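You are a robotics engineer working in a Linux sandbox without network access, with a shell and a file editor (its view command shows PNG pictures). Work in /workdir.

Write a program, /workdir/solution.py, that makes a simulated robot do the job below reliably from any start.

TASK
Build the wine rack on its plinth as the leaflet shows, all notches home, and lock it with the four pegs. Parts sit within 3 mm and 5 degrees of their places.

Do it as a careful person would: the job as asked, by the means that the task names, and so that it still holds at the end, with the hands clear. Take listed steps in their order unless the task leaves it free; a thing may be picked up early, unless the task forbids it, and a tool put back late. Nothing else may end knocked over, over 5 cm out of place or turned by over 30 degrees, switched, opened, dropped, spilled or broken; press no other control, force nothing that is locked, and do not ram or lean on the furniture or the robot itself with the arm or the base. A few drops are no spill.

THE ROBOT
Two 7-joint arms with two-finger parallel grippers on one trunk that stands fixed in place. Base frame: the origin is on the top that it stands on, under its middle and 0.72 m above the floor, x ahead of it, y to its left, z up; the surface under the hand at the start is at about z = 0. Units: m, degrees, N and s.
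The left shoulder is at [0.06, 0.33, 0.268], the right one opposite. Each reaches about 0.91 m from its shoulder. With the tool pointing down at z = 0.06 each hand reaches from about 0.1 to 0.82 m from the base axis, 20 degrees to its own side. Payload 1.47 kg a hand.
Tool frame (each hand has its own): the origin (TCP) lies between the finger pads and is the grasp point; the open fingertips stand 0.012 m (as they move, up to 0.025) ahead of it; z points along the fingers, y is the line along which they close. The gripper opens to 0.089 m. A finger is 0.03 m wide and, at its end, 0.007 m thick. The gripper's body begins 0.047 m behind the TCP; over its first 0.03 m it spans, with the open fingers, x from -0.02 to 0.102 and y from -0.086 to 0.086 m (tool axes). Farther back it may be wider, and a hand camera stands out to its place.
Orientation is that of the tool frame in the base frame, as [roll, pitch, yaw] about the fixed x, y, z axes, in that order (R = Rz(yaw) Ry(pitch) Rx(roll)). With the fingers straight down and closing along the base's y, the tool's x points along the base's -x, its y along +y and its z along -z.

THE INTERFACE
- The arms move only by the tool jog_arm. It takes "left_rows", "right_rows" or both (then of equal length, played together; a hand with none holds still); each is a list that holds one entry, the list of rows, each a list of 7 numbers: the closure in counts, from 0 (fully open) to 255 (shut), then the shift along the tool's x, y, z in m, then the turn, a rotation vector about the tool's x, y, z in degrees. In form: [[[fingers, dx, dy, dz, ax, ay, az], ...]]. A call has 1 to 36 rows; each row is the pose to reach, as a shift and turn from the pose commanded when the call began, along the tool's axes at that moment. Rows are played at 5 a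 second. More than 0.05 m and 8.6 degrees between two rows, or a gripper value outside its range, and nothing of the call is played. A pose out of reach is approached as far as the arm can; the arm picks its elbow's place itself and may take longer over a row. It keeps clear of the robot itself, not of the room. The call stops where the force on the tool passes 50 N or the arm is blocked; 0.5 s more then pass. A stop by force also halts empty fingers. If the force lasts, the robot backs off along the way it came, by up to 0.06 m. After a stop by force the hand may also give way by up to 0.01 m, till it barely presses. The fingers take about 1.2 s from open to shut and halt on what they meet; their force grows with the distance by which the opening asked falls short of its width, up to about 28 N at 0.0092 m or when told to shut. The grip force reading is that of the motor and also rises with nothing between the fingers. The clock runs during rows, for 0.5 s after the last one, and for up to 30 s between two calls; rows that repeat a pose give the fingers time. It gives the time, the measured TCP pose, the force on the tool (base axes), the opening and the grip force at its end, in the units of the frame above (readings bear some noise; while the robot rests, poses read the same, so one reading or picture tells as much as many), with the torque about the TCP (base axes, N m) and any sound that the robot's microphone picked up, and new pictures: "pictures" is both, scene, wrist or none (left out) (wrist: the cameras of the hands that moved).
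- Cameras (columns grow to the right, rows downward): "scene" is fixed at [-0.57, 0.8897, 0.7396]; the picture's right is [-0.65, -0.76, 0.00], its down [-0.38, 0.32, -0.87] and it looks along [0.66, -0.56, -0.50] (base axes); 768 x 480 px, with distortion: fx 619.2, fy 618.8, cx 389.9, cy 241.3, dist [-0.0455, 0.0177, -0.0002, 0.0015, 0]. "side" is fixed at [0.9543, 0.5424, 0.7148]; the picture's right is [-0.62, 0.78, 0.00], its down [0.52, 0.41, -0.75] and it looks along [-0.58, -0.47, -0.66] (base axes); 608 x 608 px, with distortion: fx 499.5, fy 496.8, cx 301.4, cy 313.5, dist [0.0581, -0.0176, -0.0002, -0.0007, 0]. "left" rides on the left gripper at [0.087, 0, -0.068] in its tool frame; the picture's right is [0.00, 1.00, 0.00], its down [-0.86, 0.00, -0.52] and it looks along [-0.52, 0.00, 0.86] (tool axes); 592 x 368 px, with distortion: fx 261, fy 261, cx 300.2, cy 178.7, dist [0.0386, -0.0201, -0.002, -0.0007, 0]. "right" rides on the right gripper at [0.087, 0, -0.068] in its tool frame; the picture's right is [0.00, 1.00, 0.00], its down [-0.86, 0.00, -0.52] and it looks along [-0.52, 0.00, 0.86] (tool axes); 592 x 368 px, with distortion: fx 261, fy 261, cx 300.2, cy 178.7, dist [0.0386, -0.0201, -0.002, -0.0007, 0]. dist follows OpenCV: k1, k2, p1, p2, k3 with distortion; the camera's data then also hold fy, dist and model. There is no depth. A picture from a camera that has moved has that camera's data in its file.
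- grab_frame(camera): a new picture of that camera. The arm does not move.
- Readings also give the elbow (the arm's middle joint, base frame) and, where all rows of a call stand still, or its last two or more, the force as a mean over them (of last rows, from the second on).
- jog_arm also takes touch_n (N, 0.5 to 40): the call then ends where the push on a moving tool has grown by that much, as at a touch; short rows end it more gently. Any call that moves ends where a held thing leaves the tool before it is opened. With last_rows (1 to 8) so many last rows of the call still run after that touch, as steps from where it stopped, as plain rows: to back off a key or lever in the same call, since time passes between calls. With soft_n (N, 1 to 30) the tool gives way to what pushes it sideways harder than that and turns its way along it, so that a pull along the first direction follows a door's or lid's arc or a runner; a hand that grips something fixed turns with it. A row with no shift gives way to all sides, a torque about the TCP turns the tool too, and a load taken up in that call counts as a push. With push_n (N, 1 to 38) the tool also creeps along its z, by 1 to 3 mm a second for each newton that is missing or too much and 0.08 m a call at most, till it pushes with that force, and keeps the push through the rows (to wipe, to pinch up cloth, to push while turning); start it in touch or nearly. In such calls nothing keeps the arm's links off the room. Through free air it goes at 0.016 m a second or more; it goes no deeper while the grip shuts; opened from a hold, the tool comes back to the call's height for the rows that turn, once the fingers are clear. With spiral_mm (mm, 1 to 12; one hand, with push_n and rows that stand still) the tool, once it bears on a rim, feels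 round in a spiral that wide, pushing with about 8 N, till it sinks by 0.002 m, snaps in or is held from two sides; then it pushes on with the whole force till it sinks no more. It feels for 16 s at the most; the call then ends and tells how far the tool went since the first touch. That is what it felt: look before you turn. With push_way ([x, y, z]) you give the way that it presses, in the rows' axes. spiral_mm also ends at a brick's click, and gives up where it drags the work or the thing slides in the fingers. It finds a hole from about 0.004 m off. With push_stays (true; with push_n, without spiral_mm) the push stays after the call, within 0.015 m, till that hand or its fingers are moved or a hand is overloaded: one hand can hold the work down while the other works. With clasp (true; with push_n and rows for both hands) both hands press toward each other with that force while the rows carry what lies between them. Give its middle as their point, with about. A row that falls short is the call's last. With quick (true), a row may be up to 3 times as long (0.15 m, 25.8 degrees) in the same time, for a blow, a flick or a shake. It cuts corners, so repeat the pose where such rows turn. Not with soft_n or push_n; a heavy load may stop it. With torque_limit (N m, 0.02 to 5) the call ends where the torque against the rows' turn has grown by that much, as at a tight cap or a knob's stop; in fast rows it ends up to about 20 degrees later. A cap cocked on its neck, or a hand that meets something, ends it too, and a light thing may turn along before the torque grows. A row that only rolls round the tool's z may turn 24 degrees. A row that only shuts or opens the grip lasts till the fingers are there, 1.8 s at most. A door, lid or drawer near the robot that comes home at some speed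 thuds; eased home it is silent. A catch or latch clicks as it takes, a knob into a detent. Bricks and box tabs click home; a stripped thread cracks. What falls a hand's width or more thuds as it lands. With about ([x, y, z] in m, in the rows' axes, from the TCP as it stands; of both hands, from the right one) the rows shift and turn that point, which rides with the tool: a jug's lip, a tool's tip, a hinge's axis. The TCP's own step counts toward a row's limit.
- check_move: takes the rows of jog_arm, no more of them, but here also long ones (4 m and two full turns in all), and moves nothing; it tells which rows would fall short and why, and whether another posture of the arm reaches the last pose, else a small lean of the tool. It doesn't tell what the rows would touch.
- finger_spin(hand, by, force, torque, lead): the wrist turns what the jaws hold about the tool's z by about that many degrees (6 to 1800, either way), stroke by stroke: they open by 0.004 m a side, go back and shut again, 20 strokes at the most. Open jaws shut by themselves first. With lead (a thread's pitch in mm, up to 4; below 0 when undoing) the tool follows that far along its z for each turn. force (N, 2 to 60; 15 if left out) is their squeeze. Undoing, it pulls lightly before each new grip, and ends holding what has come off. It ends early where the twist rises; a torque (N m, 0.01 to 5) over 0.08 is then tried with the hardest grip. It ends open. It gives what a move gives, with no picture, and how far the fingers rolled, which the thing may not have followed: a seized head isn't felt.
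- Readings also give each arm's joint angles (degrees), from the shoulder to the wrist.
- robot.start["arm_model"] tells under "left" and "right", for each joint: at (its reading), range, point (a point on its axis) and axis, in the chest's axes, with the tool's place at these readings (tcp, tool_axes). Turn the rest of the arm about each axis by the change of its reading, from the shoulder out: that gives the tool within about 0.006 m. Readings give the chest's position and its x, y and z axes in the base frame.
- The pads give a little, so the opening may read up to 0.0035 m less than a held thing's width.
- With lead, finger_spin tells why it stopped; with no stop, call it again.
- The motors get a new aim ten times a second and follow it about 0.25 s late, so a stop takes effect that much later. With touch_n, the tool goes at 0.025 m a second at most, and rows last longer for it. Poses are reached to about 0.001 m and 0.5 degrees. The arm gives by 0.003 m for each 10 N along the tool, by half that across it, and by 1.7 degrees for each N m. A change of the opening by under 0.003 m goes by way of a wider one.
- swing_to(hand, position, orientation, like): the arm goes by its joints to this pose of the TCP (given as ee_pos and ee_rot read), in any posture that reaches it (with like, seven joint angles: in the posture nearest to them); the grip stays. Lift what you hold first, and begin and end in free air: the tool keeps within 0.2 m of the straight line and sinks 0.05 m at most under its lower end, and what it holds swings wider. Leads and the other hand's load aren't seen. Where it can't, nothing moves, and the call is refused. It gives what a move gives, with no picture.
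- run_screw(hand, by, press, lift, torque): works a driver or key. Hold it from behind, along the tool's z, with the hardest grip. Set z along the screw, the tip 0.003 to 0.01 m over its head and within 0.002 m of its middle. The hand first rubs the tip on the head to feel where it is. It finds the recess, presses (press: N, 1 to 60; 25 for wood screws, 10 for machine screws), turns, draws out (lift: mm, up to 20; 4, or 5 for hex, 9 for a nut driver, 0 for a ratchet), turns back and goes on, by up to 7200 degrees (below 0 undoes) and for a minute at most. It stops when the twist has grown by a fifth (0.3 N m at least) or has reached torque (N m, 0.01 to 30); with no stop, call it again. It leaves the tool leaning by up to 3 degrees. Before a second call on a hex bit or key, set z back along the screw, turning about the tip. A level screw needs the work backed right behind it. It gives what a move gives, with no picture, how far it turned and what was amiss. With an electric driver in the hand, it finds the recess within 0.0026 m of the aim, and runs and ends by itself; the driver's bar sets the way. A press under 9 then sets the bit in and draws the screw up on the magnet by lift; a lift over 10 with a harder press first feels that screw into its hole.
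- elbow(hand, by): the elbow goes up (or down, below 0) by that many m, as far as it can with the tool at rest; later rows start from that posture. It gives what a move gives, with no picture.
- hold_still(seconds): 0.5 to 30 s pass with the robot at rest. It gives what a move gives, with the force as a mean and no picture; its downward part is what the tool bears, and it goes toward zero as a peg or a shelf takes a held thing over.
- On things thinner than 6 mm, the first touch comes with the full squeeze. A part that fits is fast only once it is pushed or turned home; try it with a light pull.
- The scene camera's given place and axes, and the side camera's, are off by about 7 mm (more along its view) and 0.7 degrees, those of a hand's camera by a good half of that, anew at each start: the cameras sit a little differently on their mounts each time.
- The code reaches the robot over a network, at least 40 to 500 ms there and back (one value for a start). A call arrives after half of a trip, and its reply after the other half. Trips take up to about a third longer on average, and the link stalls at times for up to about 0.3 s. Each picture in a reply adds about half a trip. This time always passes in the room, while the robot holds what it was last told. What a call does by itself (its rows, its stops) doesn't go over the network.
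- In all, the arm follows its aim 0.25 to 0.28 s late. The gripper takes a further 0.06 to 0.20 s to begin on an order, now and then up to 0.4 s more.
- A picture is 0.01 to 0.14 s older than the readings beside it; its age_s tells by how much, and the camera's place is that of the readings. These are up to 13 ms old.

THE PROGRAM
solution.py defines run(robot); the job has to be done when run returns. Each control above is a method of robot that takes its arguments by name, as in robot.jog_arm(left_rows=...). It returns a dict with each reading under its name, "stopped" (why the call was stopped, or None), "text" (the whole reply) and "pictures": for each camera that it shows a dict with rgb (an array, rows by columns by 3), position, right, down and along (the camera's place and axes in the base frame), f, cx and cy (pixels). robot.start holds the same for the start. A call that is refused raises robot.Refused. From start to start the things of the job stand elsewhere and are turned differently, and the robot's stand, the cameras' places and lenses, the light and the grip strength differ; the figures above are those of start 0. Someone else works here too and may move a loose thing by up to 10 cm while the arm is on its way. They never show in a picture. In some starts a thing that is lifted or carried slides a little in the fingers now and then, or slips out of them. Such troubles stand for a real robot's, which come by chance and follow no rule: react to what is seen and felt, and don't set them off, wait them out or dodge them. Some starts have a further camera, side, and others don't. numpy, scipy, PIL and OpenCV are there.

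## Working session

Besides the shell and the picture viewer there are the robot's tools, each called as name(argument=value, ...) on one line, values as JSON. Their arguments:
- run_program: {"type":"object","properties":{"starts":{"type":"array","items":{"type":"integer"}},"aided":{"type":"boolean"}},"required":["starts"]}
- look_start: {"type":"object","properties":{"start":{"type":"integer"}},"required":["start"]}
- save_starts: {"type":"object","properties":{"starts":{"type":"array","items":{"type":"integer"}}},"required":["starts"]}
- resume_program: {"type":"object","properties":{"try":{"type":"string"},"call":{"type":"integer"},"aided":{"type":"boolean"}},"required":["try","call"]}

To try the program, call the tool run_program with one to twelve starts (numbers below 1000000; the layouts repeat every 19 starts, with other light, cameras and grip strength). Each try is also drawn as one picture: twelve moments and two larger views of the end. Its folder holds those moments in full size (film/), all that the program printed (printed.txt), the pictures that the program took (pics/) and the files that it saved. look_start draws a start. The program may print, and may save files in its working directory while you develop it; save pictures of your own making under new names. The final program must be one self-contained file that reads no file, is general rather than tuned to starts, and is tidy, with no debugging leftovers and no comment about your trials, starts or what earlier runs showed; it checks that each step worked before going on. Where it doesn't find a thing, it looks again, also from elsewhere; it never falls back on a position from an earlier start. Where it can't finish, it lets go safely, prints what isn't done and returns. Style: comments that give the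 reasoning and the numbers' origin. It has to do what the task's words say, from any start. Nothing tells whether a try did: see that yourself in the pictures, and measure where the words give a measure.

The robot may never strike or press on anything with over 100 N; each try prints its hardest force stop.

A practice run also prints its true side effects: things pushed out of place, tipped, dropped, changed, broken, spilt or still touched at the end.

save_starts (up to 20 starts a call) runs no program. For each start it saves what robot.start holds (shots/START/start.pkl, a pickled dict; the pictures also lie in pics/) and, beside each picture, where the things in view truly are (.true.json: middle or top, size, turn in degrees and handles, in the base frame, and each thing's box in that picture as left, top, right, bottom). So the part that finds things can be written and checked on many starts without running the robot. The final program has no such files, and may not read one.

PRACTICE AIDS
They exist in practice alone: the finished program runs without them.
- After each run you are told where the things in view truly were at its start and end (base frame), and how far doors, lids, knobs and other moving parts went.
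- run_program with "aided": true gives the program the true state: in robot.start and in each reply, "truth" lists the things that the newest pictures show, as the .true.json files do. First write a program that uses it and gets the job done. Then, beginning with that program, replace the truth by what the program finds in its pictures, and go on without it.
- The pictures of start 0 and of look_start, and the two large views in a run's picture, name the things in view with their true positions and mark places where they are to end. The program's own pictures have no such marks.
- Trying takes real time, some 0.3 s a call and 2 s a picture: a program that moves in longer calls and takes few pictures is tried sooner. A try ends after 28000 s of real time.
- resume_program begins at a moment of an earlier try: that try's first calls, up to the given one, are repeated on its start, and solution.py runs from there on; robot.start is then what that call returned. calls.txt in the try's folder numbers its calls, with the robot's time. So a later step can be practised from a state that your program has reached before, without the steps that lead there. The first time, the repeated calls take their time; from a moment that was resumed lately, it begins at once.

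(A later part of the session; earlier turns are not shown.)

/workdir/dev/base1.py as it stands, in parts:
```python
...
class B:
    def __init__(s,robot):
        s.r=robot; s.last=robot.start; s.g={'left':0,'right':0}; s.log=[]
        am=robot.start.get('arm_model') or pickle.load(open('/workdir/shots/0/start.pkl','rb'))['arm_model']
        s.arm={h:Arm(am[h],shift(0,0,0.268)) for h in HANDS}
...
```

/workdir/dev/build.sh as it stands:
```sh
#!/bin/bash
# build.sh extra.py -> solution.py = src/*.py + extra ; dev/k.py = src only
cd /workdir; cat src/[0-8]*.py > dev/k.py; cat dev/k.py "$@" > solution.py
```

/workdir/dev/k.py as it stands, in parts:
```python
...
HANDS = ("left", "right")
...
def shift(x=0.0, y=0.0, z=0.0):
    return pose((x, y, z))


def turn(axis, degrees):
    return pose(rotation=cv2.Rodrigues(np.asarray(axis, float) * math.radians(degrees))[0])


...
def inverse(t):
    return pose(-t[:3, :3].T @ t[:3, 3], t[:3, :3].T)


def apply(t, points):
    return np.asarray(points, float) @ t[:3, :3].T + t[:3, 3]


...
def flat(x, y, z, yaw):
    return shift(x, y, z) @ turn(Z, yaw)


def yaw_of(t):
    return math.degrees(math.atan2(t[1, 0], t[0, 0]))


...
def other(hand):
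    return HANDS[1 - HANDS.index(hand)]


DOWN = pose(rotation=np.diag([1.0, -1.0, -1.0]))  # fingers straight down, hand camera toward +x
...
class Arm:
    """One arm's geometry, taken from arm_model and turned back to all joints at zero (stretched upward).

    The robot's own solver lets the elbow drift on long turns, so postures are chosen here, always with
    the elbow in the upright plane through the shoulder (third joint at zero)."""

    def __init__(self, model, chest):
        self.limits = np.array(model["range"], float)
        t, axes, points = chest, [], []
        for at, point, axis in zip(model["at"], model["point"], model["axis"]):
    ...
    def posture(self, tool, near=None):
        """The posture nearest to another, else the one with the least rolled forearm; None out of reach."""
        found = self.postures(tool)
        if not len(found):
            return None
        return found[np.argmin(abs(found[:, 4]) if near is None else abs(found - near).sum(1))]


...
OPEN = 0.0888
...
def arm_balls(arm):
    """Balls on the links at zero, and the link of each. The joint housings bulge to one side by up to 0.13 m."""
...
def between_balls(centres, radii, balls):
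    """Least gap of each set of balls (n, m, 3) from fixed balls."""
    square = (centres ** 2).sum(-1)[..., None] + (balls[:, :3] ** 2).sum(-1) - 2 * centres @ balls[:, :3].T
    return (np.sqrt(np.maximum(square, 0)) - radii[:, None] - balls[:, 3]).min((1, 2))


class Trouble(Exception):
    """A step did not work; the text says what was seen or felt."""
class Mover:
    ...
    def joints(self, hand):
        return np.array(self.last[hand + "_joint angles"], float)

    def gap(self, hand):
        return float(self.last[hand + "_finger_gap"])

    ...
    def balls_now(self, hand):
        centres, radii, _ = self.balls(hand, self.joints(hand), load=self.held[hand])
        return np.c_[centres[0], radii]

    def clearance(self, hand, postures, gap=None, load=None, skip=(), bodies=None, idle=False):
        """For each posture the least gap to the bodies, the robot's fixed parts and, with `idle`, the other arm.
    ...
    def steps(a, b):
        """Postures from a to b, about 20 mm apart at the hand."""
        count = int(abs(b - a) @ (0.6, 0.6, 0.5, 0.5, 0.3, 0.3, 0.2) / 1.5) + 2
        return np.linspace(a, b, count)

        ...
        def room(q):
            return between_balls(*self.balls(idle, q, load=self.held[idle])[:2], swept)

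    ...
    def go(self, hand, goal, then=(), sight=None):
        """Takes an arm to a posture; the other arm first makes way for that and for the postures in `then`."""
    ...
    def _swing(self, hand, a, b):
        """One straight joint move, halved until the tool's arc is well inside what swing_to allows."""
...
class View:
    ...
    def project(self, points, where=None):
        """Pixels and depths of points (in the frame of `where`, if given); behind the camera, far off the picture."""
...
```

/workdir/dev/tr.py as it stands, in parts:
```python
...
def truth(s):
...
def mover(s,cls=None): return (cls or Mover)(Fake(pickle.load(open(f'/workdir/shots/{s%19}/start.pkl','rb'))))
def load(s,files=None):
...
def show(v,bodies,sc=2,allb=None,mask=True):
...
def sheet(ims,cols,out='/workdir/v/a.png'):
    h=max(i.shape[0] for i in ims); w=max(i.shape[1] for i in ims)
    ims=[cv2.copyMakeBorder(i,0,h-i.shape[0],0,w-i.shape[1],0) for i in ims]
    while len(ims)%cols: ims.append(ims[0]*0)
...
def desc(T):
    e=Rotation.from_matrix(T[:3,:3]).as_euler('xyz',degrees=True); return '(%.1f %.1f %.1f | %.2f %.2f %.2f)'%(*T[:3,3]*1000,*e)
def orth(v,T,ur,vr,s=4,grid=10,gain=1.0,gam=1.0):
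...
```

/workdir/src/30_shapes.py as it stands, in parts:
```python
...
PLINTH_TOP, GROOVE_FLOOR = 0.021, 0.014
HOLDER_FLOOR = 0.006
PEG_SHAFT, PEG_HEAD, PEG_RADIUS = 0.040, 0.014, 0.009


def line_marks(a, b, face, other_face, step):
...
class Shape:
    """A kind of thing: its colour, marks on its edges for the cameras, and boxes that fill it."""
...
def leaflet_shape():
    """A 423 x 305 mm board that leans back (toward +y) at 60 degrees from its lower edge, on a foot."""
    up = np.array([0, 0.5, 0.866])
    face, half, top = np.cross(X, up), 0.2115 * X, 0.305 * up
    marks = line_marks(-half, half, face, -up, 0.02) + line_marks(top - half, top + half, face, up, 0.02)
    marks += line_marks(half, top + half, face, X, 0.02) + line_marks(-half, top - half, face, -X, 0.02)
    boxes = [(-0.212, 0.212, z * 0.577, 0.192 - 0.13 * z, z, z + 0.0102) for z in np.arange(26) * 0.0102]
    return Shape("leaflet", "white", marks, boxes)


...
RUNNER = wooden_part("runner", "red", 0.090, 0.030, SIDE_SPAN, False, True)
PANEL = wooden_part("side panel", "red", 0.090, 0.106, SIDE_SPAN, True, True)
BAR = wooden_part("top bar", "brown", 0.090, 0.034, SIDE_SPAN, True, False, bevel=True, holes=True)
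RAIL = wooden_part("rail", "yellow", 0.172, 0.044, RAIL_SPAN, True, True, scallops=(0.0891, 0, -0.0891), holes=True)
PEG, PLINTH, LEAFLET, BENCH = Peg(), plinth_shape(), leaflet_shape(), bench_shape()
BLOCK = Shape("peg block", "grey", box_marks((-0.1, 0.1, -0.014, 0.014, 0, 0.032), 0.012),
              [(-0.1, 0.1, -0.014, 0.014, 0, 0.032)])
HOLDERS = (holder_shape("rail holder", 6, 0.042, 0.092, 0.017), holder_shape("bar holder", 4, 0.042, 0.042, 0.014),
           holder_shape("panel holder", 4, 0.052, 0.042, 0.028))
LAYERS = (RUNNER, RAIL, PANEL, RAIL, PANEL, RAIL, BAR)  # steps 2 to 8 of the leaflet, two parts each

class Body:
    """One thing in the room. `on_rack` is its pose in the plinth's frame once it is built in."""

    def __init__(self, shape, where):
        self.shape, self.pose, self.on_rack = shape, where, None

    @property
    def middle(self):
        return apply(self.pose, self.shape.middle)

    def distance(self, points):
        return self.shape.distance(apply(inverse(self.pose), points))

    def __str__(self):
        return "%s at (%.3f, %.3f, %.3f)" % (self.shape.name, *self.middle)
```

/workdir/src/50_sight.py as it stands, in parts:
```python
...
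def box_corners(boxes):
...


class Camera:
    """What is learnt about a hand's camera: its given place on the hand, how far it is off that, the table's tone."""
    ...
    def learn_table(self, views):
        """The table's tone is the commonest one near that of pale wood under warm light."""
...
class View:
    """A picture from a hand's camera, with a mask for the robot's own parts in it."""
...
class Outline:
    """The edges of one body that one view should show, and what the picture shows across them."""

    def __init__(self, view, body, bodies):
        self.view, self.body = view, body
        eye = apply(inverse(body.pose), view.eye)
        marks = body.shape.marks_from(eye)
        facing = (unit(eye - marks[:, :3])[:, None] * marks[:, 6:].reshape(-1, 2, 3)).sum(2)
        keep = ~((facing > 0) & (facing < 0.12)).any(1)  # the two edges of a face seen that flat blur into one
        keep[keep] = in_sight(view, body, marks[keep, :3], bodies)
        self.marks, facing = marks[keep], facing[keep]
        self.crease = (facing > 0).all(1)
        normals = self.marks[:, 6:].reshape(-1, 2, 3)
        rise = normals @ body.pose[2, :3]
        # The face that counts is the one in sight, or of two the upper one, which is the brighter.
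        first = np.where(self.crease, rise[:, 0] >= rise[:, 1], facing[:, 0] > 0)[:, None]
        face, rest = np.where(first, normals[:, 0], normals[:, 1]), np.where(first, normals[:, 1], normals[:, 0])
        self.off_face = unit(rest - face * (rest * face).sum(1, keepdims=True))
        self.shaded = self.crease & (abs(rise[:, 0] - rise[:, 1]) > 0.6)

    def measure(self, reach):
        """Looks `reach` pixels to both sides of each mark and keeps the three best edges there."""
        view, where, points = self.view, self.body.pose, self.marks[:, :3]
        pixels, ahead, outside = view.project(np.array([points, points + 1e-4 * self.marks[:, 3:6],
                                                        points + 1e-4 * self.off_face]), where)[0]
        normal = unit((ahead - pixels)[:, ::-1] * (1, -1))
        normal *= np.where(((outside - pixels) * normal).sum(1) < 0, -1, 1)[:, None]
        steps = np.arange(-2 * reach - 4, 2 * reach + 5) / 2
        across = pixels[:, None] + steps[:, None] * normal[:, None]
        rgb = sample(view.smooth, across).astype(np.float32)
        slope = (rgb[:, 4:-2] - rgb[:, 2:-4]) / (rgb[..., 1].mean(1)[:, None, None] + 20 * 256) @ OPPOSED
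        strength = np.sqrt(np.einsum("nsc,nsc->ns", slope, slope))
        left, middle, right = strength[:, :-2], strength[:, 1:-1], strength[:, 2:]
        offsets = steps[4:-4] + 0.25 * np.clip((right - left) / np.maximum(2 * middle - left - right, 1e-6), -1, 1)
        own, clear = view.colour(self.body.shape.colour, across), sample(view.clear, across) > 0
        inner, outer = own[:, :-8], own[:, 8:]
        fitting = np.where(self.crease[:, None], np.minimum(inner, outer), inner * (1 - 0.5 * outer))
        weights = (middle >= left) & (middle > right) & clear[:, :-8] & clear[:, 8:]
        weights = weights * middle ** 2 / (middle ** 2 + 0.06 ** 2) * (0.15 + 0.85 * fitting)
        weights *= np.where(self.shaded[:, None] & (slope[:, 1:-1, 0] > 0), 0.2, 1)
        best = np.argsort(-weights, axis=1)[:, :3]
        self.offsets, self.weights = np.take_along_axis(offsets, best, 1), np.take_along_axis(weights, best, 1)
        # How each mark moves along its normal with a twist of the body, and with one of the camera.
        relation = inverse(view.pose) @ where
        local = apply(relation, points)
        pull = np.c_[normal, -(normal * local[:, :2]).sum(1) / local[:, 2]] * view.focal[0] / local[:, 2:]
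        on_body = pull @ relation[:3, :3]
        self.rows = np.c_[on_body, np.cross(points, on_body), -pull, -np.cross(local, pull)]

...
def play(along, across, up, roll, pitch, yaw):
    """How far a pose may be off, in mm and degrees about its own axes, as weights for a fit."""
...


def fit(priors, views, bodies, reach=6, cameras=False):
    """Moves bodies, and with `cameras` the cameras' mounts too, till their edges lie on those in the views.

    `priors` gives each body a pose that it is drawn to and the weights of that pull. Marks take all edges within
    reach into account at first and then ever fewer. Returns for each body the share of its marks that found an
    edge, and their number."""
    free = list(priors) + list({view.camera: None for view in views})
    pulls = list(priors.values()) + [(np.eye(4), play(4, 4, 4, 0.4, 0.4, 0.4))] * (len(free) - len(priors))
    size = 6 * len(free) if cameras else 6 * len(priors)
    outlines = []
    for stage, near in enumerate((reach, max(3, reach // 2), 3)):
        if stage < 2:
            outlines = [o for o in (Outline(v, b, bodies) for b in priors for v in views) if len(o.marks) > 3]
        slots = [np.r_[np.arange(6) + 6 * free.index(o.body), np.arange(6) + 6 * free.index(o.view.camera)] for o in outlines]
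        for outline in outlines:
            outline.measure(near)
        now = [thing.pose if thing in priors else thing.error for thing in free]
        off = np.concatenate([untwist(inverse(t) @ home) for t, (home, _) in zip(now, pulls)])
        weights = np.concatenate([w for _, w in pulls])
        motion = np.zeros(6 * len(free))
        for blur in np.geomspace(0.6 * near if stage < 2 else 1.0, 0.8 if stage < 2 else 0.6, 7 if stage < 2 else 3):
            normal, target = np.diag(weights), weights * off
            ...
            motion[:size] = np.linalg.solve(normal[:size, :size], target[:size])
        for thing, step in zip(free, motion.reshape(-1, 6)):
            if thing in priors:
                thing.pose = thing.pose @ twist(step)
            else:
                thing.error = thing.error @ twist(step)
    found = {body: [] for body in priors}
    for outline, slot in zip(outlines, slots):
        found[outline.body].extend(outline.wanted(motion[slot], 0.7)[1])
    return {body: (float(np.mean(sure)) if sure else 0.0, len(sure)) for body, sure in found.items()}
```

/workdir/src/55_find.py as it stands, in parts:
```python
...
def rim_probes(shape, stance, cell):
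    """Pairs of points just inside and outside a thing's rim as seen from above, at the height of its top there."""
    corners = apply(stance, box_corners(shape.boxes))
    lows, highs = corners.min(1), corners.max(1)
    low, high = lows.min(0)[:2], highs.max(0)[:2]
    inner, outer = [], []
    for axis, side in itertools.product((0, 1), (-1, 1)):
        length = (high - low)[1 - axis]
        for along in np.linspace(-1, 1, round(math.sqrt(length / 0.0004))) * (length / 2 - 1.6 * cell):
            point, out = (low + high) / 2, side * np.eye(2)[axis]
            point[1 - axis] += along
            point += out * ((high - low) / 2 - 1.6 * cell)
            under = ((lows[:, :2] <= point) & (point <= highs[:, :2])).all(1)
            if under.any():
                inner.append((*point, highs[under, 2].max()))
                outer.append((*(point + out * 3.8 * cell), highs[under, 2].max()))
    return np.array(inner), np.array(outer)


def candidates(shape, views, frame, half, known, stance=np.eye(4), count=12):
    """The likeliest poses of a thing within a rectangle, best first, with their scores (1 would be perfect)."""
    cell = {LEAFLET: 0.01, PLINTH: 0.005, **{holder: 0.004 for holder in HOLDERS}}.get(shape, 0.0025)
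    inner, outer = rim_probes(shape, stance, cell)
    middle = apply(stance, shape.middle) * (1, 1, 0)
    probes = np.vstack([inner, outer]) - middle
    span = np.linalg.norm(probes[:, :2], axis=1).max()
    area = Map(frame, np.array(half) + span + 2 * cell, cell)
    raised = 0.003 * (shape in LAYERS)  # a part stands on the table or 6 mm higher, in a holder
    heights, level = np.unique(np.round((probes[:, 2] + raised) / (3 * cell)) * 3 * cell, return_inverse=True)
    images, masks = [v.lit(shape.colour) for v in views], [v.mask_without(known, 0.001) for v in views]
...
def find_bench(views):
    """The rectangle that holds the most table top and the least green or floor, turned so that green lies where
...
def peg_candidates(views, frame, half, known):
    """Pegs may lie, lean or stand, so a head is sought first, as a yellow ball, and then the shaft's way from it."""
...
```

View /workdir/v/a.png

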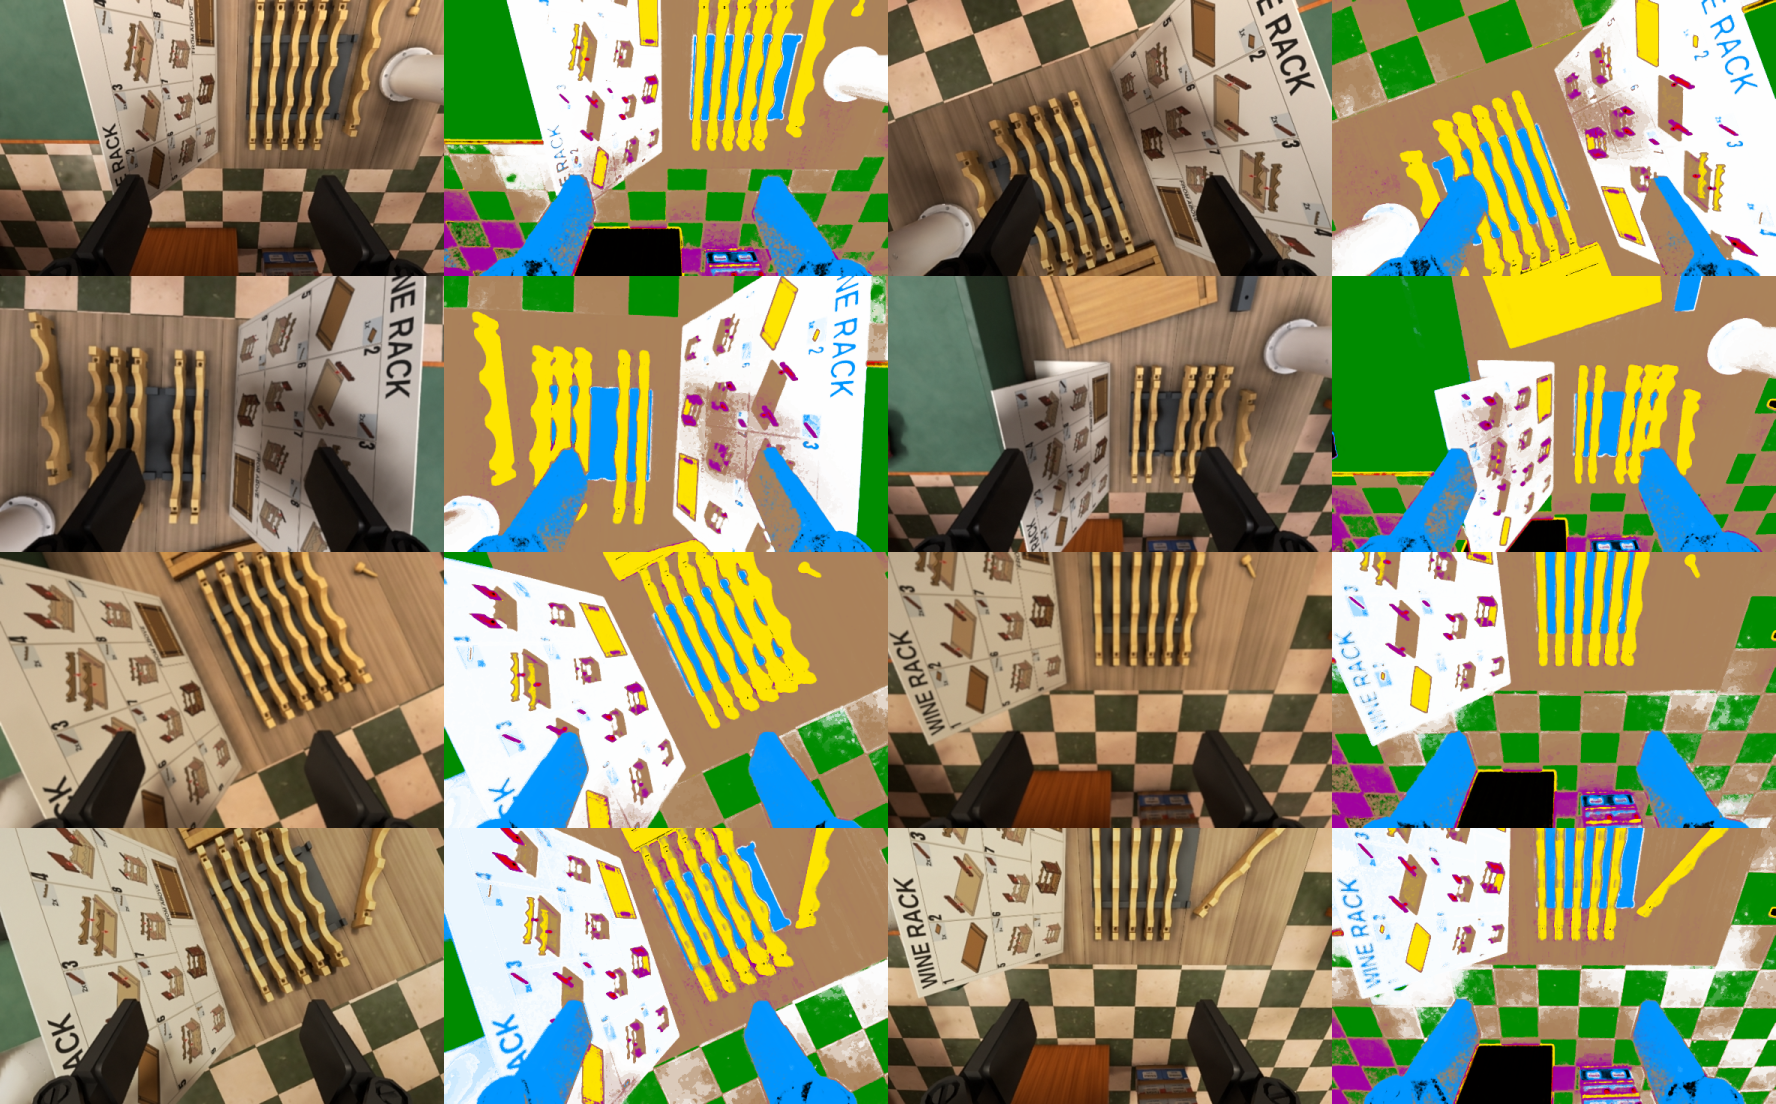

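```bash
cd /workdir && python - <<'E'
p='src/30_shapes.py'; s=open(p).read()
a=s.index('class Body:')
s=s[:a]+'''class Body:
    """One thing in the room. Once it is built in, it has the plinth as its base and moves with that."""

    def __init__(self, shape, where, base=None):
        self.shape, self.base, self.pose = shape, base, where

    @property
    def pose(self):
        return self.on_base if self.base is None else self.base.pose @ self.on_base

    @pose.setter
    def pose(self, where):
        self.on_base = where if self.base is None else inverse(self.base.pose) @ where

    @property
    def middle(self):
        return apply(self.pose, self.shape.middle)

    def distance(self, points):
        return self.shape.distance(apply(inverse(self.pose), points))

    def __str__(self):
        return "%s at (%.3f, %.3f, %.3f)" % (self.shape.name, *self.middle)
'''
s=s.replace('''    up = np.array([0, 0.5, 0.866])
    face, half, top = np.cross(X, up), 0.2115 * X, 0.305 * up
''','''    up = LEAFLET_UP
    face, half, top = np.cross(X, up), 0.2115 * X, 0.305 * up
''').replace("PEG_SHAFT, PEG_HEAD, PEG_RADIUS = 0.040, 0.014, 0.009\n","PEG_SHAFT, PEG_HEAD, PEG_RADIUS = 0.040, 0.014, 0.009\nLEAFLET_UP = np.array([0, 0.5, 0.866])\n")
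open(p,'w').write(s)

p='src/50_sight.py'; s=open(p).read()
s=s.replace('''    def __init__(self, view, body, bodies):
        self.view, self.body = view, body
''','''    def __init__(self, view, body, bodies, leader=None):
        self.view, self.body, self.leader = view, body, leader or body
''')
s=s.replace('''        # How each mark moves along its normal with a twist of the body, and with one of the camera.
        relation = inverse(view.pose) @ where
        local = apply(relation, points)
''','''        # How each mark moves along its normal with a twist of the body that leads it, and with one of the camera.
        relation, points = inverse(view.pose) @ self.leader.pose, apply(inverse(self.leader.pose) @ where, points)
        local = apply(relation, points)
''')
s=s.replace("outlines = [o for o in (Outline(v, b, bodies) for b in priors for v in views) if len(o.marks) > 3]",
 "outlines = [o for o in (Outline(v, b, bodies, leader) for b, leader in members for v in views) if len(o.marks) > 3]")
s=s.replace("    outlines = []\n    for stage","    members = [(b, b) for b in priors] + [(b, b.base) for b in bodies if b.base in priors]\n    outlines = []\n    for stage")
s=s.replace("free.index(o.body)","free.index(o.leader)").replace("found[outline.body]","found[outline.leader]")
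open(p,'w').write(s)

p='src/55_find.py'; s=open(p).read()
s=s.replace('''    corners = apply(stance, box_corners(shape.boxes))
''','''    if shape is LEAFLET:  # its rim is that of the slanted board
        rim = [(s * 0.2115, h, s, 0) for s in (-1, 1) for h in np.linspace(0.02, 0.285, 10)]
        rim += [(x, 0.1525 + s * 0.1525, 0, s) for s in (-1, 1) for x in np.linspace(-0.19, 0.19, 12)]
        points, outward = np.moveaxis(np.reshape(rim, (-1, 2, 2)) @ np.array([X, LEAFLET_UP]), 1, 0)
        return points - 0.012 * outward, points + 0.018 * outward
    corners = apply(stance, box_corners(shape.boxes))
''')
s=s.replace("cell = {LEAFLET: 0.01,","cell = {LEAFLET: 0.006,")
open(p,'w').write(s)
E
cat > src/60_watch.py <<'E'


# ---------------------------------------------------------------- looking about

FLAT = play(15, 15, 0.2, 0.1, 0.1, 5)  # a thing that lies flat on the table
PROPPED = play(10, 10, 3, 1.5, 2.5, 4)  # a part, which may rest on a holder with one end
ANYHOW = play(5, 5, 5, 15, 15, 1)
KIT = {LEAFLET: 1, PLINTH: 1, PANEL: 4, RAIL: 6, RUNNER: 2, BAR: 2, BLOCK: 1, **dict.fromkeys(HOLDERS, 1), PEG: 4}


def freedom(shape):
    return ANYHOW if shape is PEG else PROPPED if shape in LAYERS else FLAT


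class Watcher(Mover):
    """Takes pictures with the hands' cameras and keeps the list of bodies true to them."""

    def __init__(self, robot):
        super().__init__(robot)
        self.cameras = {h: Camera() for h in HANDS}
        self.views = []  # those taken since a thing was last moved
        self.bench = None

    def all(self, shape):
        return [body for body in self.bodies if body.shape is shape]

    def look(self, hand):
        picture = self.robot.grab_frame(camera=hand)["pictures"][hand]
        behind_wrist = (self.arm_balls[hand][1] < 4).sum()
        balls = np.vstack([self.fixed, self.balls_now(other(hand)), self.balls_now(hand)[:behind_wrist]])
        self.views.append(View(picture, self.cameras[hand], self.tool(hand), self.gap(hand), balls))
        return self.views[-1]

    def viewpoints(self, hand, point, distance, roll, tilts, skip):
        """Postures with a free sight on a point, which then lies 10 degrees over the picture's middle, clear of
        the fingers. `roll` turns the picture; at zero its top is away from the shoulder."""
        mount, arm = self.cameras[hand].mount, self.arms[hand]
        lean = math.degrees(math.asin(-mount[0, 2])) - 10
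        outward = math.degrees(math.atan2(*(point - arm.shoulder)[1::-1]))
        for tilt in tilts:
            for bearing, more in itertools.product((0, 50, -50, 100, -100) if tilt else (0,), (0, 40, -40, 80, -80, 180)):
                slant = turn(Z, outward + bearing) @ turn(Y, -tilt) @ turn(Z, roll + more - bearing)
                tool = slant @ DOWN @ turn(Y, lean)
                eye = point + distance * slant[:3, 2]
                tool[:3, 3] = eye - tool[:3, :3] @ mount[:3, 3]
                q = arm.posture(tool)
                if q is None or abs(q[4]) > 100 or self.clearance(hand, q, load=self.held[hand])[0] < 0.025:
                    continue
                line = np.linspace(eye, point, 16)[:-2]
                gaps = [body.distance(line).min() for body in self.bodies if body.shape.colour and body not in skip]
                if min(*gaps, between_balls(line[None], np.zeros(len(line)), self.fixed)[0]) > 0.008:
                    yield q, np.c_[line[::4], np.linspace(0.05, 0.4 * distance, 4)]

    def look_at(self, point, distance, roll=0, tilts=(0, 20, 35, 50), hands=None, skip=()):
        """A view of a point from about that far, by the nearer hand if it can; None if there is no way."""
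        for hand in hands or sorted(HANDS, key=lambda h: np.linalg.norm(point - self.arms[h].shoulder)):
            for q, sight in itertools.islice(self.viewpoints(hand, point, distance, roll, tilts, skip), 3):
                try:
                    self.go(hand, q, sight=sight)
                except Trouble:
                    continue
                return self.look(hand)
        return None

    # ---- the first survey

    def find_room(self):
        """Finds the bench, and with it the wall. Till then the hands only rise and turn where they are."""
        for hand in HANDS:
            self.line(hand, shift(z=max(0.42 - self.aim[hand][2, 3], 0.01)) @ self.aim[hand], gap=OPEN, pace=0.04)
        for lean in (0, -25):  # the second round looks farther out
            for hand in HANDS:
                centre, arm = self.aim[hand][:3, 3], self.arms[hand]
                postures = [arm.posture(flat(*centre, yaw) @ DOWN @ turn(Y, lean), self.joints(hand)) for yaw in (180, 90, -90, 0)]
                postures = sorted((q for q in postures if q is not None), key=lambda q: q[6] * -np.sign(self.joints(hand)[6]))
                for q in postures:
                    if self.clearance(hand, self.steps(self.joints(hand), q), idle=True).min() > 0.01:
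                        self._swing(hand, self.joints(hand), q)
                        self.look(hand)
            for camera in self.cameras.values():
                camera.learn_table([view for view in self.views if view.camera is camera] or self.views)
            where = find_bench(self.views)
            if where is not None:
                self.bench = Body(BENCH, where)
                if fit({self.bench: (where, FLAT)}, self.views, [], 12)[self.bench][0] > 0.35:
                    self.bodies.append(self.bench)
                    return
        raise Trouble("the bench was not found")

    def scan(self, number):
        """Pictures of the whole bench from about 0.42 m; each round takes them from other places and sides."""
        step = (0, 0.08, -0.08)[number % 3]
        spots = [apply(self.bench.pose, (x + step, y * (-1) ** i + step / 2, 0))
                 for i, x in enumerate((-0.46, -0.16, 0.14, 0.44)) for y in (-0.19, 0.13)]
        for i, spot in enumerate(spots):
            self.look_at(spot, 0.44, (60, -60, 150)[(i + number) % (3 if number else 2)])

    def adopt(self, shape, views, frame, half, stances=(np.eye(4),)):
        """Adds the things of a kind that are still missing, as far as the views show them within a rectangle."""
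        known = [b for b in self.bodies if b.shape.colour not in (None, "table") and not (shape is PEG and b.shape.colour == "grey")]
        known = [b for b in known if b.shape not in HOLDERS and not any(h and h[0] is b for h in self.held.values())]
        if shape is PEG:
            found = peg_candidates(views, frame, half, known)
        else:
            found = [c for stance in stances for c in candidates(shape, views, frame, half, known, stance, KIT[shape] + 2)]
        # Real things score 0.45 or more and 0.6 of their marks find an edge; holders are dark and mostly covered.
        least_score, least_share = (0.2, 0.35) if shape in HOLDERS + (LEAFLET,) else (0.35, 0.52)
        for where, score in sorted(found, key=lambda c: -c[1]):
            if len(self.all(shape)) >= KIT[shape] or score < least_score:
                break
            body = Body(shape, where)
            if self.overlaps(body):
                continue
            share, count = fit({body: (where, freedom(shape))}, views, known + [self.bench], 10 if KIT[shape] == 1 else 5)[body]
            self.note("found", body, score, share, count)
            if share > least_share and count >= 30 and not self.overlaps(body):
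                self.bodies.append(body)

    def note(self, *what):
        pass

    def overlaps(self, body):
        """Whether the core of a body lies inside another."""
        core = apply(body.pose, body.shape.boxes.mean(2) if body.shape not in LAYERS else body.shape.balls()[:, :3])
        if body.shape is PEG:
            core = apply(body.pose, PEG.balls()[:, :3])
        depth = 0.002 if body.shape is PEG else -0.002
        return any(b.distance(core).min() < (depth if b.shape is PEG else -0.002) for b in self.bodies
                   if b is not body and b.shape.colour and not any(h and h[0] is b for h in self.held.values()))

    def settle(self, views):
        """Fits all things and both cameras' mounts together."""
        seen = [b for b in self.bodies if b.shape.colour]
        priors = {b: (flat(*b.pose[:2, 3], 0, yaw_of(b.pose)) if freedom(b.shape) is FLAT else b.pose, freedom(b.shape)) for b in seen}
        return fit(priors, views, seen, 5, cameras=True)

    def survey(self):
        """Finds every thing of the job. Till then the arms keep above the tallest there could be."""
        unseen = Body(Shape("unseen", None, [], [(0.215, 2, -2, 2, -1, 0.275), (-2, 2, -2, 2, -1, 0.12)]), np.eye(4))
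        self.bodies.append(unseen)
        self.find_room()
        for number in range(3):
            self.scan(number)
            for shape, count in KIT.items():
                if len(self.all(shape)) < count:
                    self.adopt(shape, self.views, self.bench.pose, BENCH.high[[0, 1]].clip(0, (0.65, 0.39)))
                    if shape in (PLINTH, BLOCK) and self.all(PLINTH):
                        self.settle(self.views)
            missing = [shape.name for shape, count in KIT.items() if len(self.all(shape)) < count and shape.colour != "grey"]
            if not missing:
                break
        if not self.all(LEAFLET) or not self.all(PLINTH):
            raise Trouble("not found: " + ", ".join(missing))
        self.bodies.remove(unseen)
        # The mounts' turn and shift can only be told apart with near pictures too, taken from opposite sides.
        plinth = self.all(PLINTH)[0]
        for hand in HANDS:
            ends = [apply(plinth.pose, (s * 0.12, 0, PLINTH_TOP)) for s in (-1, 1)]
            end = min(ends, key=lambda point: np.linalg.norm(point - self.arms[hand].shoulder))
            for roll, tilts in ((80, (0, 20, 35, 50)), (-100, (0, 20, 35, 50)), (180, (35, 50))):
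                self.look_at(end, 0.21, roll, tilts, [hand])
        self.settle(self.views)
        for camera in self.cameras.values():
            camera.known = True
E
cat > dev/x_common.py <<'E'

import pickle,time,os,traceback
def desc(T):
    e=Rotation.from_matrix(T[:3,:3]).as_euler('xyz',degrees=True); return '(%.1f %.1f %.1f | %.2f %.2f %.2f)'%(*T[:3,3]*1000,*e)
LOG=open('log.txt','w',buffering=1)
def fmt(x):
    if isinstance(x,np.ndarray): return desc(x) if x.shape==(4,4) else np.array2string(x,precision=4,suppress_small=True)
    if isinstance(x,(float,np.floating)): return '%.3f'%x
    if isinstance(x,(tuple,list)): return '['+' '.join(fmt(a) for a in x)+']'
    return str(x)
class Counted:
    def __init__(s,r,n=0):
        s.r=r; s.n=n; s.Refused=r.Refused; s.start=dict(r.start)
        if 'arm_model' not in s.start: s.start['arm_model']=pickle.load(open('/workdir/shots/0/start.pkl','rb'))['arm_model']
    def __getattr__(s,name):
        if name.startswith('__'): raise AttributeError(name)
        f=getattr(s.r,name)
        def call(**kw):
            s.n+=1; return f(**kw)
        return call
def note(self,*w): LOG.write('%6.1f #%d %s\n'%(self.last['clock'],self.robot.n,' '.join(fmt(x) for x in w)))
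Watcher.note=note
_trouble=Trouble.__init__
def _tinit(self,*a): LOG.write('       TROUBLE %s\n'%a); _trouble(self,*a)
Trouble.__init__=_tinit
os.makedirs('views',exist_ok=True)
_look=Watcher.look
def look(self,hand):
    v=_look(self,hand); v.n=self.robot.n; v.hand=hand
    d={k:x for k,x in v.__dict__.items() if k not in('camera','smooth','_cells','clear')}; d['clear']=np.packbits(v.clear)
    c=v.camera; d['cam']=(c.error,c.table,c.mount); d['bodies']=[(b.shape.name,b.pose) for b in self.bodies if b.shape.colour]
    d['held']={h:x and (self.bodies.index(x[0]),x[1]) for h,x in self.held.items()}
    pickle.dump(d,open('views/%03d.pkl'%v.n,'wb')); return v
Watcher.look=look
E
cat > dev/x_survey.py <<'E'
def run(robot):
    w=Watcher(Counted(robot)); t=time.process_time()
    try: w.survey()
    except Trouble as e: print('TROUBLE',e)
    for b in w.bodies: w.note(b.shape.name,b.pose)
    w.note([c.error for c in w.cameras.values()])
    print(len(w.bodies),len(w.views),w.last['clock'],round(time.process_time()-t))
    pickle.dump([(b.shape.name,b.pose) for b in w.bodies],open('bodies.pkl','wb'))
E
dev/build.sh dev/x_common.py dev/x_survey.py; cat > /tmp/a.py <<'E'
import sys,time; sys.path.insert(0,'/workdir/dev')
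from tr import *
for s in range(10):
    m,cams,views=load(s); B=truth(s); t=time.time()
    w=mover(s,Watcher); w.cameras=cams; w.views=views
    T=find_bench(views); w.bench=Body(BENCH,T); r=fit({w.bench:(T,FLAT)},views,[],12); w.bodies=[w.bench]
    out=[]
    w.note=lambda *a: out.append('%s %.2f %.2f %d'%(a[1].shape.name[:6],*a[2:]))
    for shape in KIT:
        w.adopt(shape,views,w.bench.pose,(0.65,0.39))
        if shape in (PLINTH,BLOCK): w.settle(views)
    print(s,'%.2f'%r[w.bench][0],len(w.bodies),round(time.time()-t),'; '.join(out))
    print('   ',[desc(inverse([t for t in B if t.shape is sh][0].pose)@w.all(sh)[0].pose) for sh in (BENCH,LEAFLET)],[desc(b.pose) for b in w.all(PEG)])
E
python /tmp/a.py
```

```text
0 0.41 24 12 leafle 0.54 0.48 159; plinth 0.70 0.37 647; plinth 0.40 0.28 546; side p 0.81 0.56 281; side p 0.73 0.56 345; side p 0.70 0.54 442; side p 0.69 0.64 518; rail 0.83 0.68 1034; rail 0.83 0.68 1120; rail 0.82 0.70 841; rail 0.82 0.69 1060; rail 0.80 0.69 948; rail 0.71 0.71 814; runner 0.73 0.71 244; runner 0.72 0.69 210; top ba 0.67 0.69 324; top ba 0.64 0.68 346; peg bl 0.70 0.70 274; rail h 0.64 0.51 635; bar ho 0.71 0.64 365; panel  0.39 0.54 187; peg 0.81 0.69 149; peg 0.81 0.73 127; peg 0.78 0.72 161; peg 0.76 0.72 166
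    ['(-0.2 -0.8 0.0 | -0.01 -0.02 0.05)', '(-0.4 -0.1 -0.0 | 0.19 0.05 -0.88)'] ['(170.9 73.7 5.6 | -85.13 -0.03 -96.25)', '(164.5 -51.8 10.5 | -81.75 0.22 -146.56)', '(161.6 -187.2 8.1 | -81.58 -1.10 35.47)', '(92.0 189.8 8.7 | -83.62 -0.38 -17.23)']
1 0.40 23 11 leafle 0.56 0.49 133; plinth 0.71 0.55 693; side p 0.71 0.53 231; side p 0.67 0.66 728; side p 0.64 0.51 492; side p 0.62 0.53 416; side p 0.44 0.34 175; rail 0.80 0.67 1333; rail 0.79 0.68 1093; rail 0.77 0.72 1385; rail 0.77 0.72 1249; rail 0.74 0.72 1164; rail 0.69 0.73 1022; runner 0.85 0.66 407; runner 0.71 0.70 132; top ba 0.69 0.66 347; top ba 0.65 0.71 374; peg bl 0.80 0.77 299; rail h 0.46 0.44 810; bar ho 0.82 0.58 546; peg 0.83 0.71 290; peg 0.82 0.70 187; peg 0.79 0.72 165; peg 0.77 0.74 172
    ['(0.9 0.2 0.0 | 0.04 -0.04 0.06)', '(-28.8 -2.8 0.1 | 0.01 -0.01 -0.25)'] ['(401.8 0.7 10.0 | -83.10 0.23 -42.55)', '(534.3 -18.7 8.4 | -87.48 -0.14 -136.46)', '(786.8 63.5 11.3 | -80.41 -0.51 24.90)', '(579.2 472.5 17.0 | -81.47 0.07 -138.53)']
2 0.48 24 11 leafle 0.52 0.60 171; plinth 0.73 0.61 654; side p 0.81 0.56 288; side p 0.69 0.56 532; side p 0.68 0.55 638; side p 0.65 0.66 794; rail 0.84 0.73 1181; rail 0.84 0.67 1419; rail 0.84 0.73 1121; rail 0.83 0.69 1169; rail 0.82 0.67 1311; rail 0.81 0.73 917; runner 0.66 0.75 265; runner 0.61 0.68 224; top ba 0.59 0.67 158; top ba 0.59 0.71 397; peg bl 0.71 0.76 250; rail h 0.49 0.44 736; bar ho 0.84 0.61 445; peg 0.82 0.75 225; peg 0.82 0.75 157; peg 0.81 0.71 213; peg 0.81 0.74 264
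    ['(0.4 0.0 0.1 | -0.03 -0.01 -0.04)', '(-26.5 -39.3 0.0 | 0.10 -0.02 -8.13)'] ['(273.7 -202.7 10.5 | -80.33 -0.05 -158.62)', '(141.4 -163.9 8.7 | -84.31 0.31 171.19)', '(202.0 15.2 10.2 | -81.64 -0.47 -72.40)', '(152.0 73.1 7.7 | -85.71 -0.01 159.49)']
3 0.49 24 10 leafle 0.51 0.50 127; plinth 0.72 0.41 550; side p 0.85 0.65 544; side p 0.79 0.64 652; side p 0.76 0.57 332; side p 0.70 0.57 526; rail 0.81 0.66 806; rail 0.74 0.70 1059; rail 0.69 0.73 754; rail 0.68 0.72 689; rail 0.64 0.68 691; rail 0.64 0.71 597; runner 0.86 0.74 328; runner 0.71 0.67 231; top ba 0.77 0.70 428; top ba 0.71 0.67 374; peg bl 0.78 0.69 217; rail h 0.53 0.52 490; bar ho 0.76 0.67 442; panel  0.45 0.61 202; peg 0.84 0.74 226; peg 0.82 0.73 197; peg 0.77 0.79 124; peg 0.76 0.75 128
    ['(-1.0 -0.3 0.1 | -0.01 -0.05 0.05)', '(-39.0 -17.8 -0.1 | 0.11 -0.06 -0.72)'] ['(342.6 -27.2 9.5 | -82.49 -0.06 173.70)', '(193.6 18.2 7.9 | -87.63 0.15 95.42)', '(47.4 -70.3 9.4 | -81.66 0.13 20.75)', '(132.2 141.6 10.3 | -80.61 0.10 -166.45)']
4 0.42 24 11 leafle 0.46 0.60 151; plinth 0.72 0.49 594; plinth 0.39 0.32 545; side p 0.76 0.58 538; side p 0.75 0.64 716; side p 0.73 0.59 666; side p 0.72 0.57 683; rail 0.81 0.69 1020; rail 0.81 0.71 758; rail 0.80 0.72 724; rail 0.79 0.72 649; rail 0.79 0.71 996; rail 0.76 0.72 559; runner 0.77 0.73 243; runner 0.74 0.67 426; top ba 0.74 0.74 413; top ba 0.41 0.69 245; peg bl 0.77 0.78 324; rail h 0.46 0.45 478; bar ho 0.79 0.65 532; panel  0.47 0.60 253; peg 0.82 0.77 159; peg 0.81 0.73 223; peg 0.81 0.73 165; peg 0.80 0.74 207
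    ['(-0.3 -0.5 0.1 | 0.01 -0.02 0.03)', '(-36.2 -3.9 0.0 | 0.14 -0.04 -2.54)'] ['(218.7 -371.2 15.4 | -82.35 0.61 -151.34)', '(473.9 159.2 8.7 | -82.87 -0.02 159.52)', '(169.2 69.8 7.5 | -82.52 0.09 -83.16)', '(121.0 -166.7 8.8 | -83.73 -0.08 66.85)']
5 0.46 24 10 leafle 0.50 0.50 129; plinth 0.74 0.45 575; plinth 0.37 0.35 556; side p 0.87 0.66 547; side p 0.83 0.65 647; side p 0.74 0.58 347; side p 0.72 0.59 516; rail 0.81 0.67 803; rail 0.75 0.70 1069; rail 0.72 0.73 815; rail 0.71 0.72 893; rail 0.68 0.72 695; rail 0.63 0.69 696; runner 0.85 0.68 348; runner 0.79 0.77 200; top ba 0.74 0.76 423; top ba 0.62 0.76 404; peg bl 0.76 0.73 233; rail h 0.49 0.49 468; bar ho 0.82 0.66 469; panel  0.44 0.60 203; peg 0.83 0.67 222; peg 0.81 0.71 179; peg 0.77 0.77 85; peg 0.67 0.62 88
    ['(0.0 -0.2 0.0 | 0.04 0.07 0.02)', '(-27.3 -10.9 0.0 | 0.06 -0.04 1.96)'] ['(545.4 -0.7 9.7 | -81.78 0.18 41.16)', '(201.7 -10.4 8.3 | -85.05 -0.07 -5.51)', '(50.8 210.1 7.8 | -80.22 -0.14 118.75)', '(25.5 434.1 8.0 | -83.41 -0.10 -130.29)']
6 0.30 19 11 leafle 0.51 0.44 193; plinth 0.66 0.30 663; plinth 0.45 0.26 666; side p 0.73 0.50 243; side p 0.66 0.49 645; side p 0.65 0.50 523; side p 0.64 0.64 892; rail 0.81 0.73 1000; rail 0.80 0.69 1281; rail 0.76 0.72 1155; rail 0.73 0.70 1299; rail 0.72 0.71 1179; rail 0.68 0.72 1190; runner 0.73 0.72 326; runner 0.63 0.65 199; top ba 0.64 0.68 327; top ba 0.46 0.71 685; peg bl 0.71 0.79 309; rail h 0.34 0.41 725; bar ho 0.79 0.53 486; peg 0.80 0.74 244; peg 0.78 0.75 138; peg 0.77 0.72 201; peg 0.51 0.39 239; peg 0.51 0.31 264; peg 0.50 0.42 178; peg 0.48 0.36 220; peg 0.39 0.42 137
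    ['(0.3 0.7 0.1 | 0.07 -0.04 0.01)', '(-8.8 -35.1 0.0 | 0.12 -0.01 6.53)'] ['(749.5 280.0 8.4 | -83.91 0.44 18.14)', '(884.2 253.1 6.2 | -91.62 0.16 -86.50)', '(876.4 142.6 7.4 | -92.25 -0.06 -74.60)']
7 0.47 22 11 leafle 0.62 0.52 128; plinth 0.71 0.51 744; side p 0.69 0.51 236; side p 0.63 0.65 725; side p 0.60 0.53 496; side p 0.58 0.54 415; rail 0.79 0.67 1338; rail 0.78 0.71 1251; rail 0.78 0.68 1090; rail 0.77 0.71 1389; rail 0.77 0.69 1173; rail 0.75 0.71 1180; runner 0.73 0.73 340; runner 0.63 0.65 451; top ba 0.60 0.69 346; top ba 0.51 0.67 204; peg bl 0.82 0.76 297; rail h 0.42 0.42 756; bar ho 0.83 0.64 495; peg 0.78 0.69 225; peg 0.78 0.73 171; peg 0.77 0.74 200; peg 0.76 0.69 248
    ['(-0.3 0.0 0.0 | 0.02 -0.02 0.06)', '(-34.1 6.5 0.0 | 0.05 -0.01 0.54)'] ['(676.1 284.2 6.4 | -91.06 0.28 -93.29)', '(779.6 -12.8 7.7 | -82.88 0.49 -2.82)', '(692.6 378.9 9.4 | -86.02 0.37 -50.47)', '(791.8 -191.9 10.7 | -80.94 -0.17 43.50)']
8 0.38 23 12 leafle 0.51 0.62 123; plinth 0.74 0.43 608; side p 0.73 0.56 237; side p 0.71 0.69 707; side p 0.69 0.54 491; side p 0.63 0.57 426; rail 0.75 0.70 1103; rail 0.74 0.70 1353; rail 0.74 0.71 1183; rail 0.72 0.73 1276; rail 0.70 0.73 1410; rail 0.58 0.76 1035; runner 0.86 0.73 323; runner 0.80 0.72 342; top ba 0.72 0.71 361; top ba 0.55 0.75 161; peg bl 0.80 0.76 305; rail h 0.62 0.53 878; bar ho 0.87 0.65 517; peg 0.82 0.73 250; peg 0.80 0.70 189; peg 0.80 0.71 232; peg 0.75 0.69 243
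    ['(0.7 -0.8 -0.0 | -0.04 -0.01 0.01)', '(-19.8 -14.6 0.0 | 0.06 -0.07 -6.50)'] ['(396.6 78.0 9.4 | -82.64 0.32 -147.40)', '(784.7 88.8 8.5 | -83.69 0.08 165.74)', '(752.7 201.7 7.9 | -85.09 -0.09 -40.18)', '(369.2 190.2 8.0 | -83.97 -0.28 16.68)']
9 0.34 22 11 leafle 0.54 0.47 128; plinth 0.60 0.40 558; side p 0.67 0.52 227; side p 0.65 0.64 734; side p 0.61 0.53 472; side p 0.59 0.54 418; rail 0.81 0.72 1111; rail 0.79 0.74 1338; rail 0.78 0.74 1264; rail 0.78 0.67 1177; rail 0.71 0.73 1196; rail 0.71 0.72 976; runner 0.94 0.72 617; runner 0.73 0.67 220; top ba 0.63 0.73 358; top ba 0.56 0.73 329; peg bl 0.81 0.75 294; rail h 0.59 0.54 863; bar ho 0.83 0.65 544; peg 0.82 0.71 165; peg 0.80 0.75 202; peg 0.80 0.73 309; peg 0.79 0.73 229
    ['(-0.1 0.3 0.0 | 0.01 -0.05 0.02)', '(-27.6 -2.9 -0.0 | 0.07 -0.05 -0.22)'] ['(726.7 67.4 8.3 | -84.07 -0.39 -20.87)', '(630.5 83.6 10.8 | -79.46 -0.04 -33.71)', '(558.7 285.5 9.9 | -82.72 -0.01 124.66)', '(653.2 282.9 9.3 | -83.06 -0.06 159.94)']
```

```bash
cd /workdir && python - <<'E'
p='src/60_watch.py'; s=open(p).read()
s=s.replace('''                self.bench = Body(BENCH, where)
                if fit({self.bench: (where, FLAT)}, self.views, [], 12)[self.bench][0] > 0.35:
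                    self.bodies.append(self.bench)
                    return
''','''                self.bench = Body(BENCH, where)
                fit({self.bench: (where, FLAT)}, self.views, [], 12)
                self.bodies.append(self.bench)
                return
''')
s=s.replace('''            share, count = fit({body: (where, freedom(shape))}, views, known + [self.bench], 10 if KIT[shape] == 1 else 5)[body]
''','''            first = shape is PLINTH and not any(camera.known for camera in self.cameras.values())
            share, count = fit({body: (where, freedom(shape))}, views, known, 10 if KIT[shape] == 1 else 5, first)[body]
''')
a=s.index('    def overlaps'); b=s.index('    def settle')
s=s[:a]+'''    def overlaps(self, body):
        """Whether the core of a body lies inside one that it could be mistaken for."""
        core = apply(body.pose, body.shape.balls()[:, :3] if body.shape in LAYERS + (PEG,) else body.shape.boxes.mean(2))
        return any(b.distance(core).min() < (0 if b.shape is PEG else -0.002) for b in self.lying_about()
                   if b is not body and (b.shape.colour == "grey") == (body.shape.colour == "grey"))

    def lying_about(self):
        """The things on the bench that are in neither hand."""
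        return [b for b in self.bodies if b.shape in KIT and not any(h and h[0] is b for h in self.held.values())]

'''+s[b:]
a=s.index('        known = [b for b in self.bodies if b.shape.colour not in'); b=s.index('        if shape is PEG:\n            found')
s=s[:a]+'''        known = [b for b in self.lying_about() if b.shape not in HOLDERS and not (shape is PEG and b.shape is BLOCK)]
'''+s[b:]
s=s.replace("least_score, least_share = (0.2, 0.35) if shape in HOLDERS + (LEAFLET,) else (0.35, 0.52)","least_score, least_share = (0.2, 0.35) if shape in HOLDERS + (LEAFLET,) else (0.35, 0.52 if shape is PEG else 0.45)")
s=s.replace("BENCH.high[[0, 1]].clip(0, (0.65, 0.39))","(0.65, 0.39)")
open(p,'w').write(s)
E
dev/build.sh dev/x_common.py dev/x_survey.py; cat > /tmp/a.py <<'E'
import sys,time; sys.path.insert(0,'/workdir/dev')
from tr import *
ims=[]
for s in (2,6,3):
    m,cams,views=load(s); B=truth(s); t=time.time()
    w=mover(s,Watcher); w.cameras=cams; w.views=views
    T=find_bench(views); w.bench=Body(BENCH,T); r=fit({w.bench:(T,FLAT)},views,[],12); w.bodies=[w.bench]
    w.note=lambda *a: print('%s %.2f %.2f %d'%(a[1].shape.name[:6],*a[2:]))
    for shape in (LEAFLET,PLINTH): w.adopt(shape,views,w.bench.pose,(0.65,0.39))
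    print(w.settle(views).values())
    L=w.all(LEAFLET)[0]
    vs=sorted(views,key=lambda v:-len(Outline(v,L,[]).marks))[:3]
    for v in vs:
        im=show(v,[L],1,mask=False); 
        for bx in L.shape.boxes[[0,12,25]]:
            P=v.project(box_corners(bx[None])[0][[1,3,7,5]],L.pose)[0]
            if P.min()>-1e4: cv2.polylines(im,[P.astype(np.int32)],True,(255,255,0))
        ims.append(im)
sheet(ims,3)
E
rm -f v/a.png; python /tmp/a.py
```

```text
leafle 0.52 0.60 171
plinth 0.73 0.75 650
dict_values([(0.7490614932331535, 229), (0.7006687023010025, 173), (0.7574913838176023, 627)])
leafle 0.51 0.44 193
plinth 0.66 0.77 620
dict_values([(0.7146423146699546, 208), (0.7364968354398977, 201), (0.7676381556962156, 601)])
leafle 0.51 0.50 127
plinth 0.72 0.74 548
dict_values([(0.7682724449547047, 164), (0.7357327482446182, 124), (0.7340456732423829, 548)])
```

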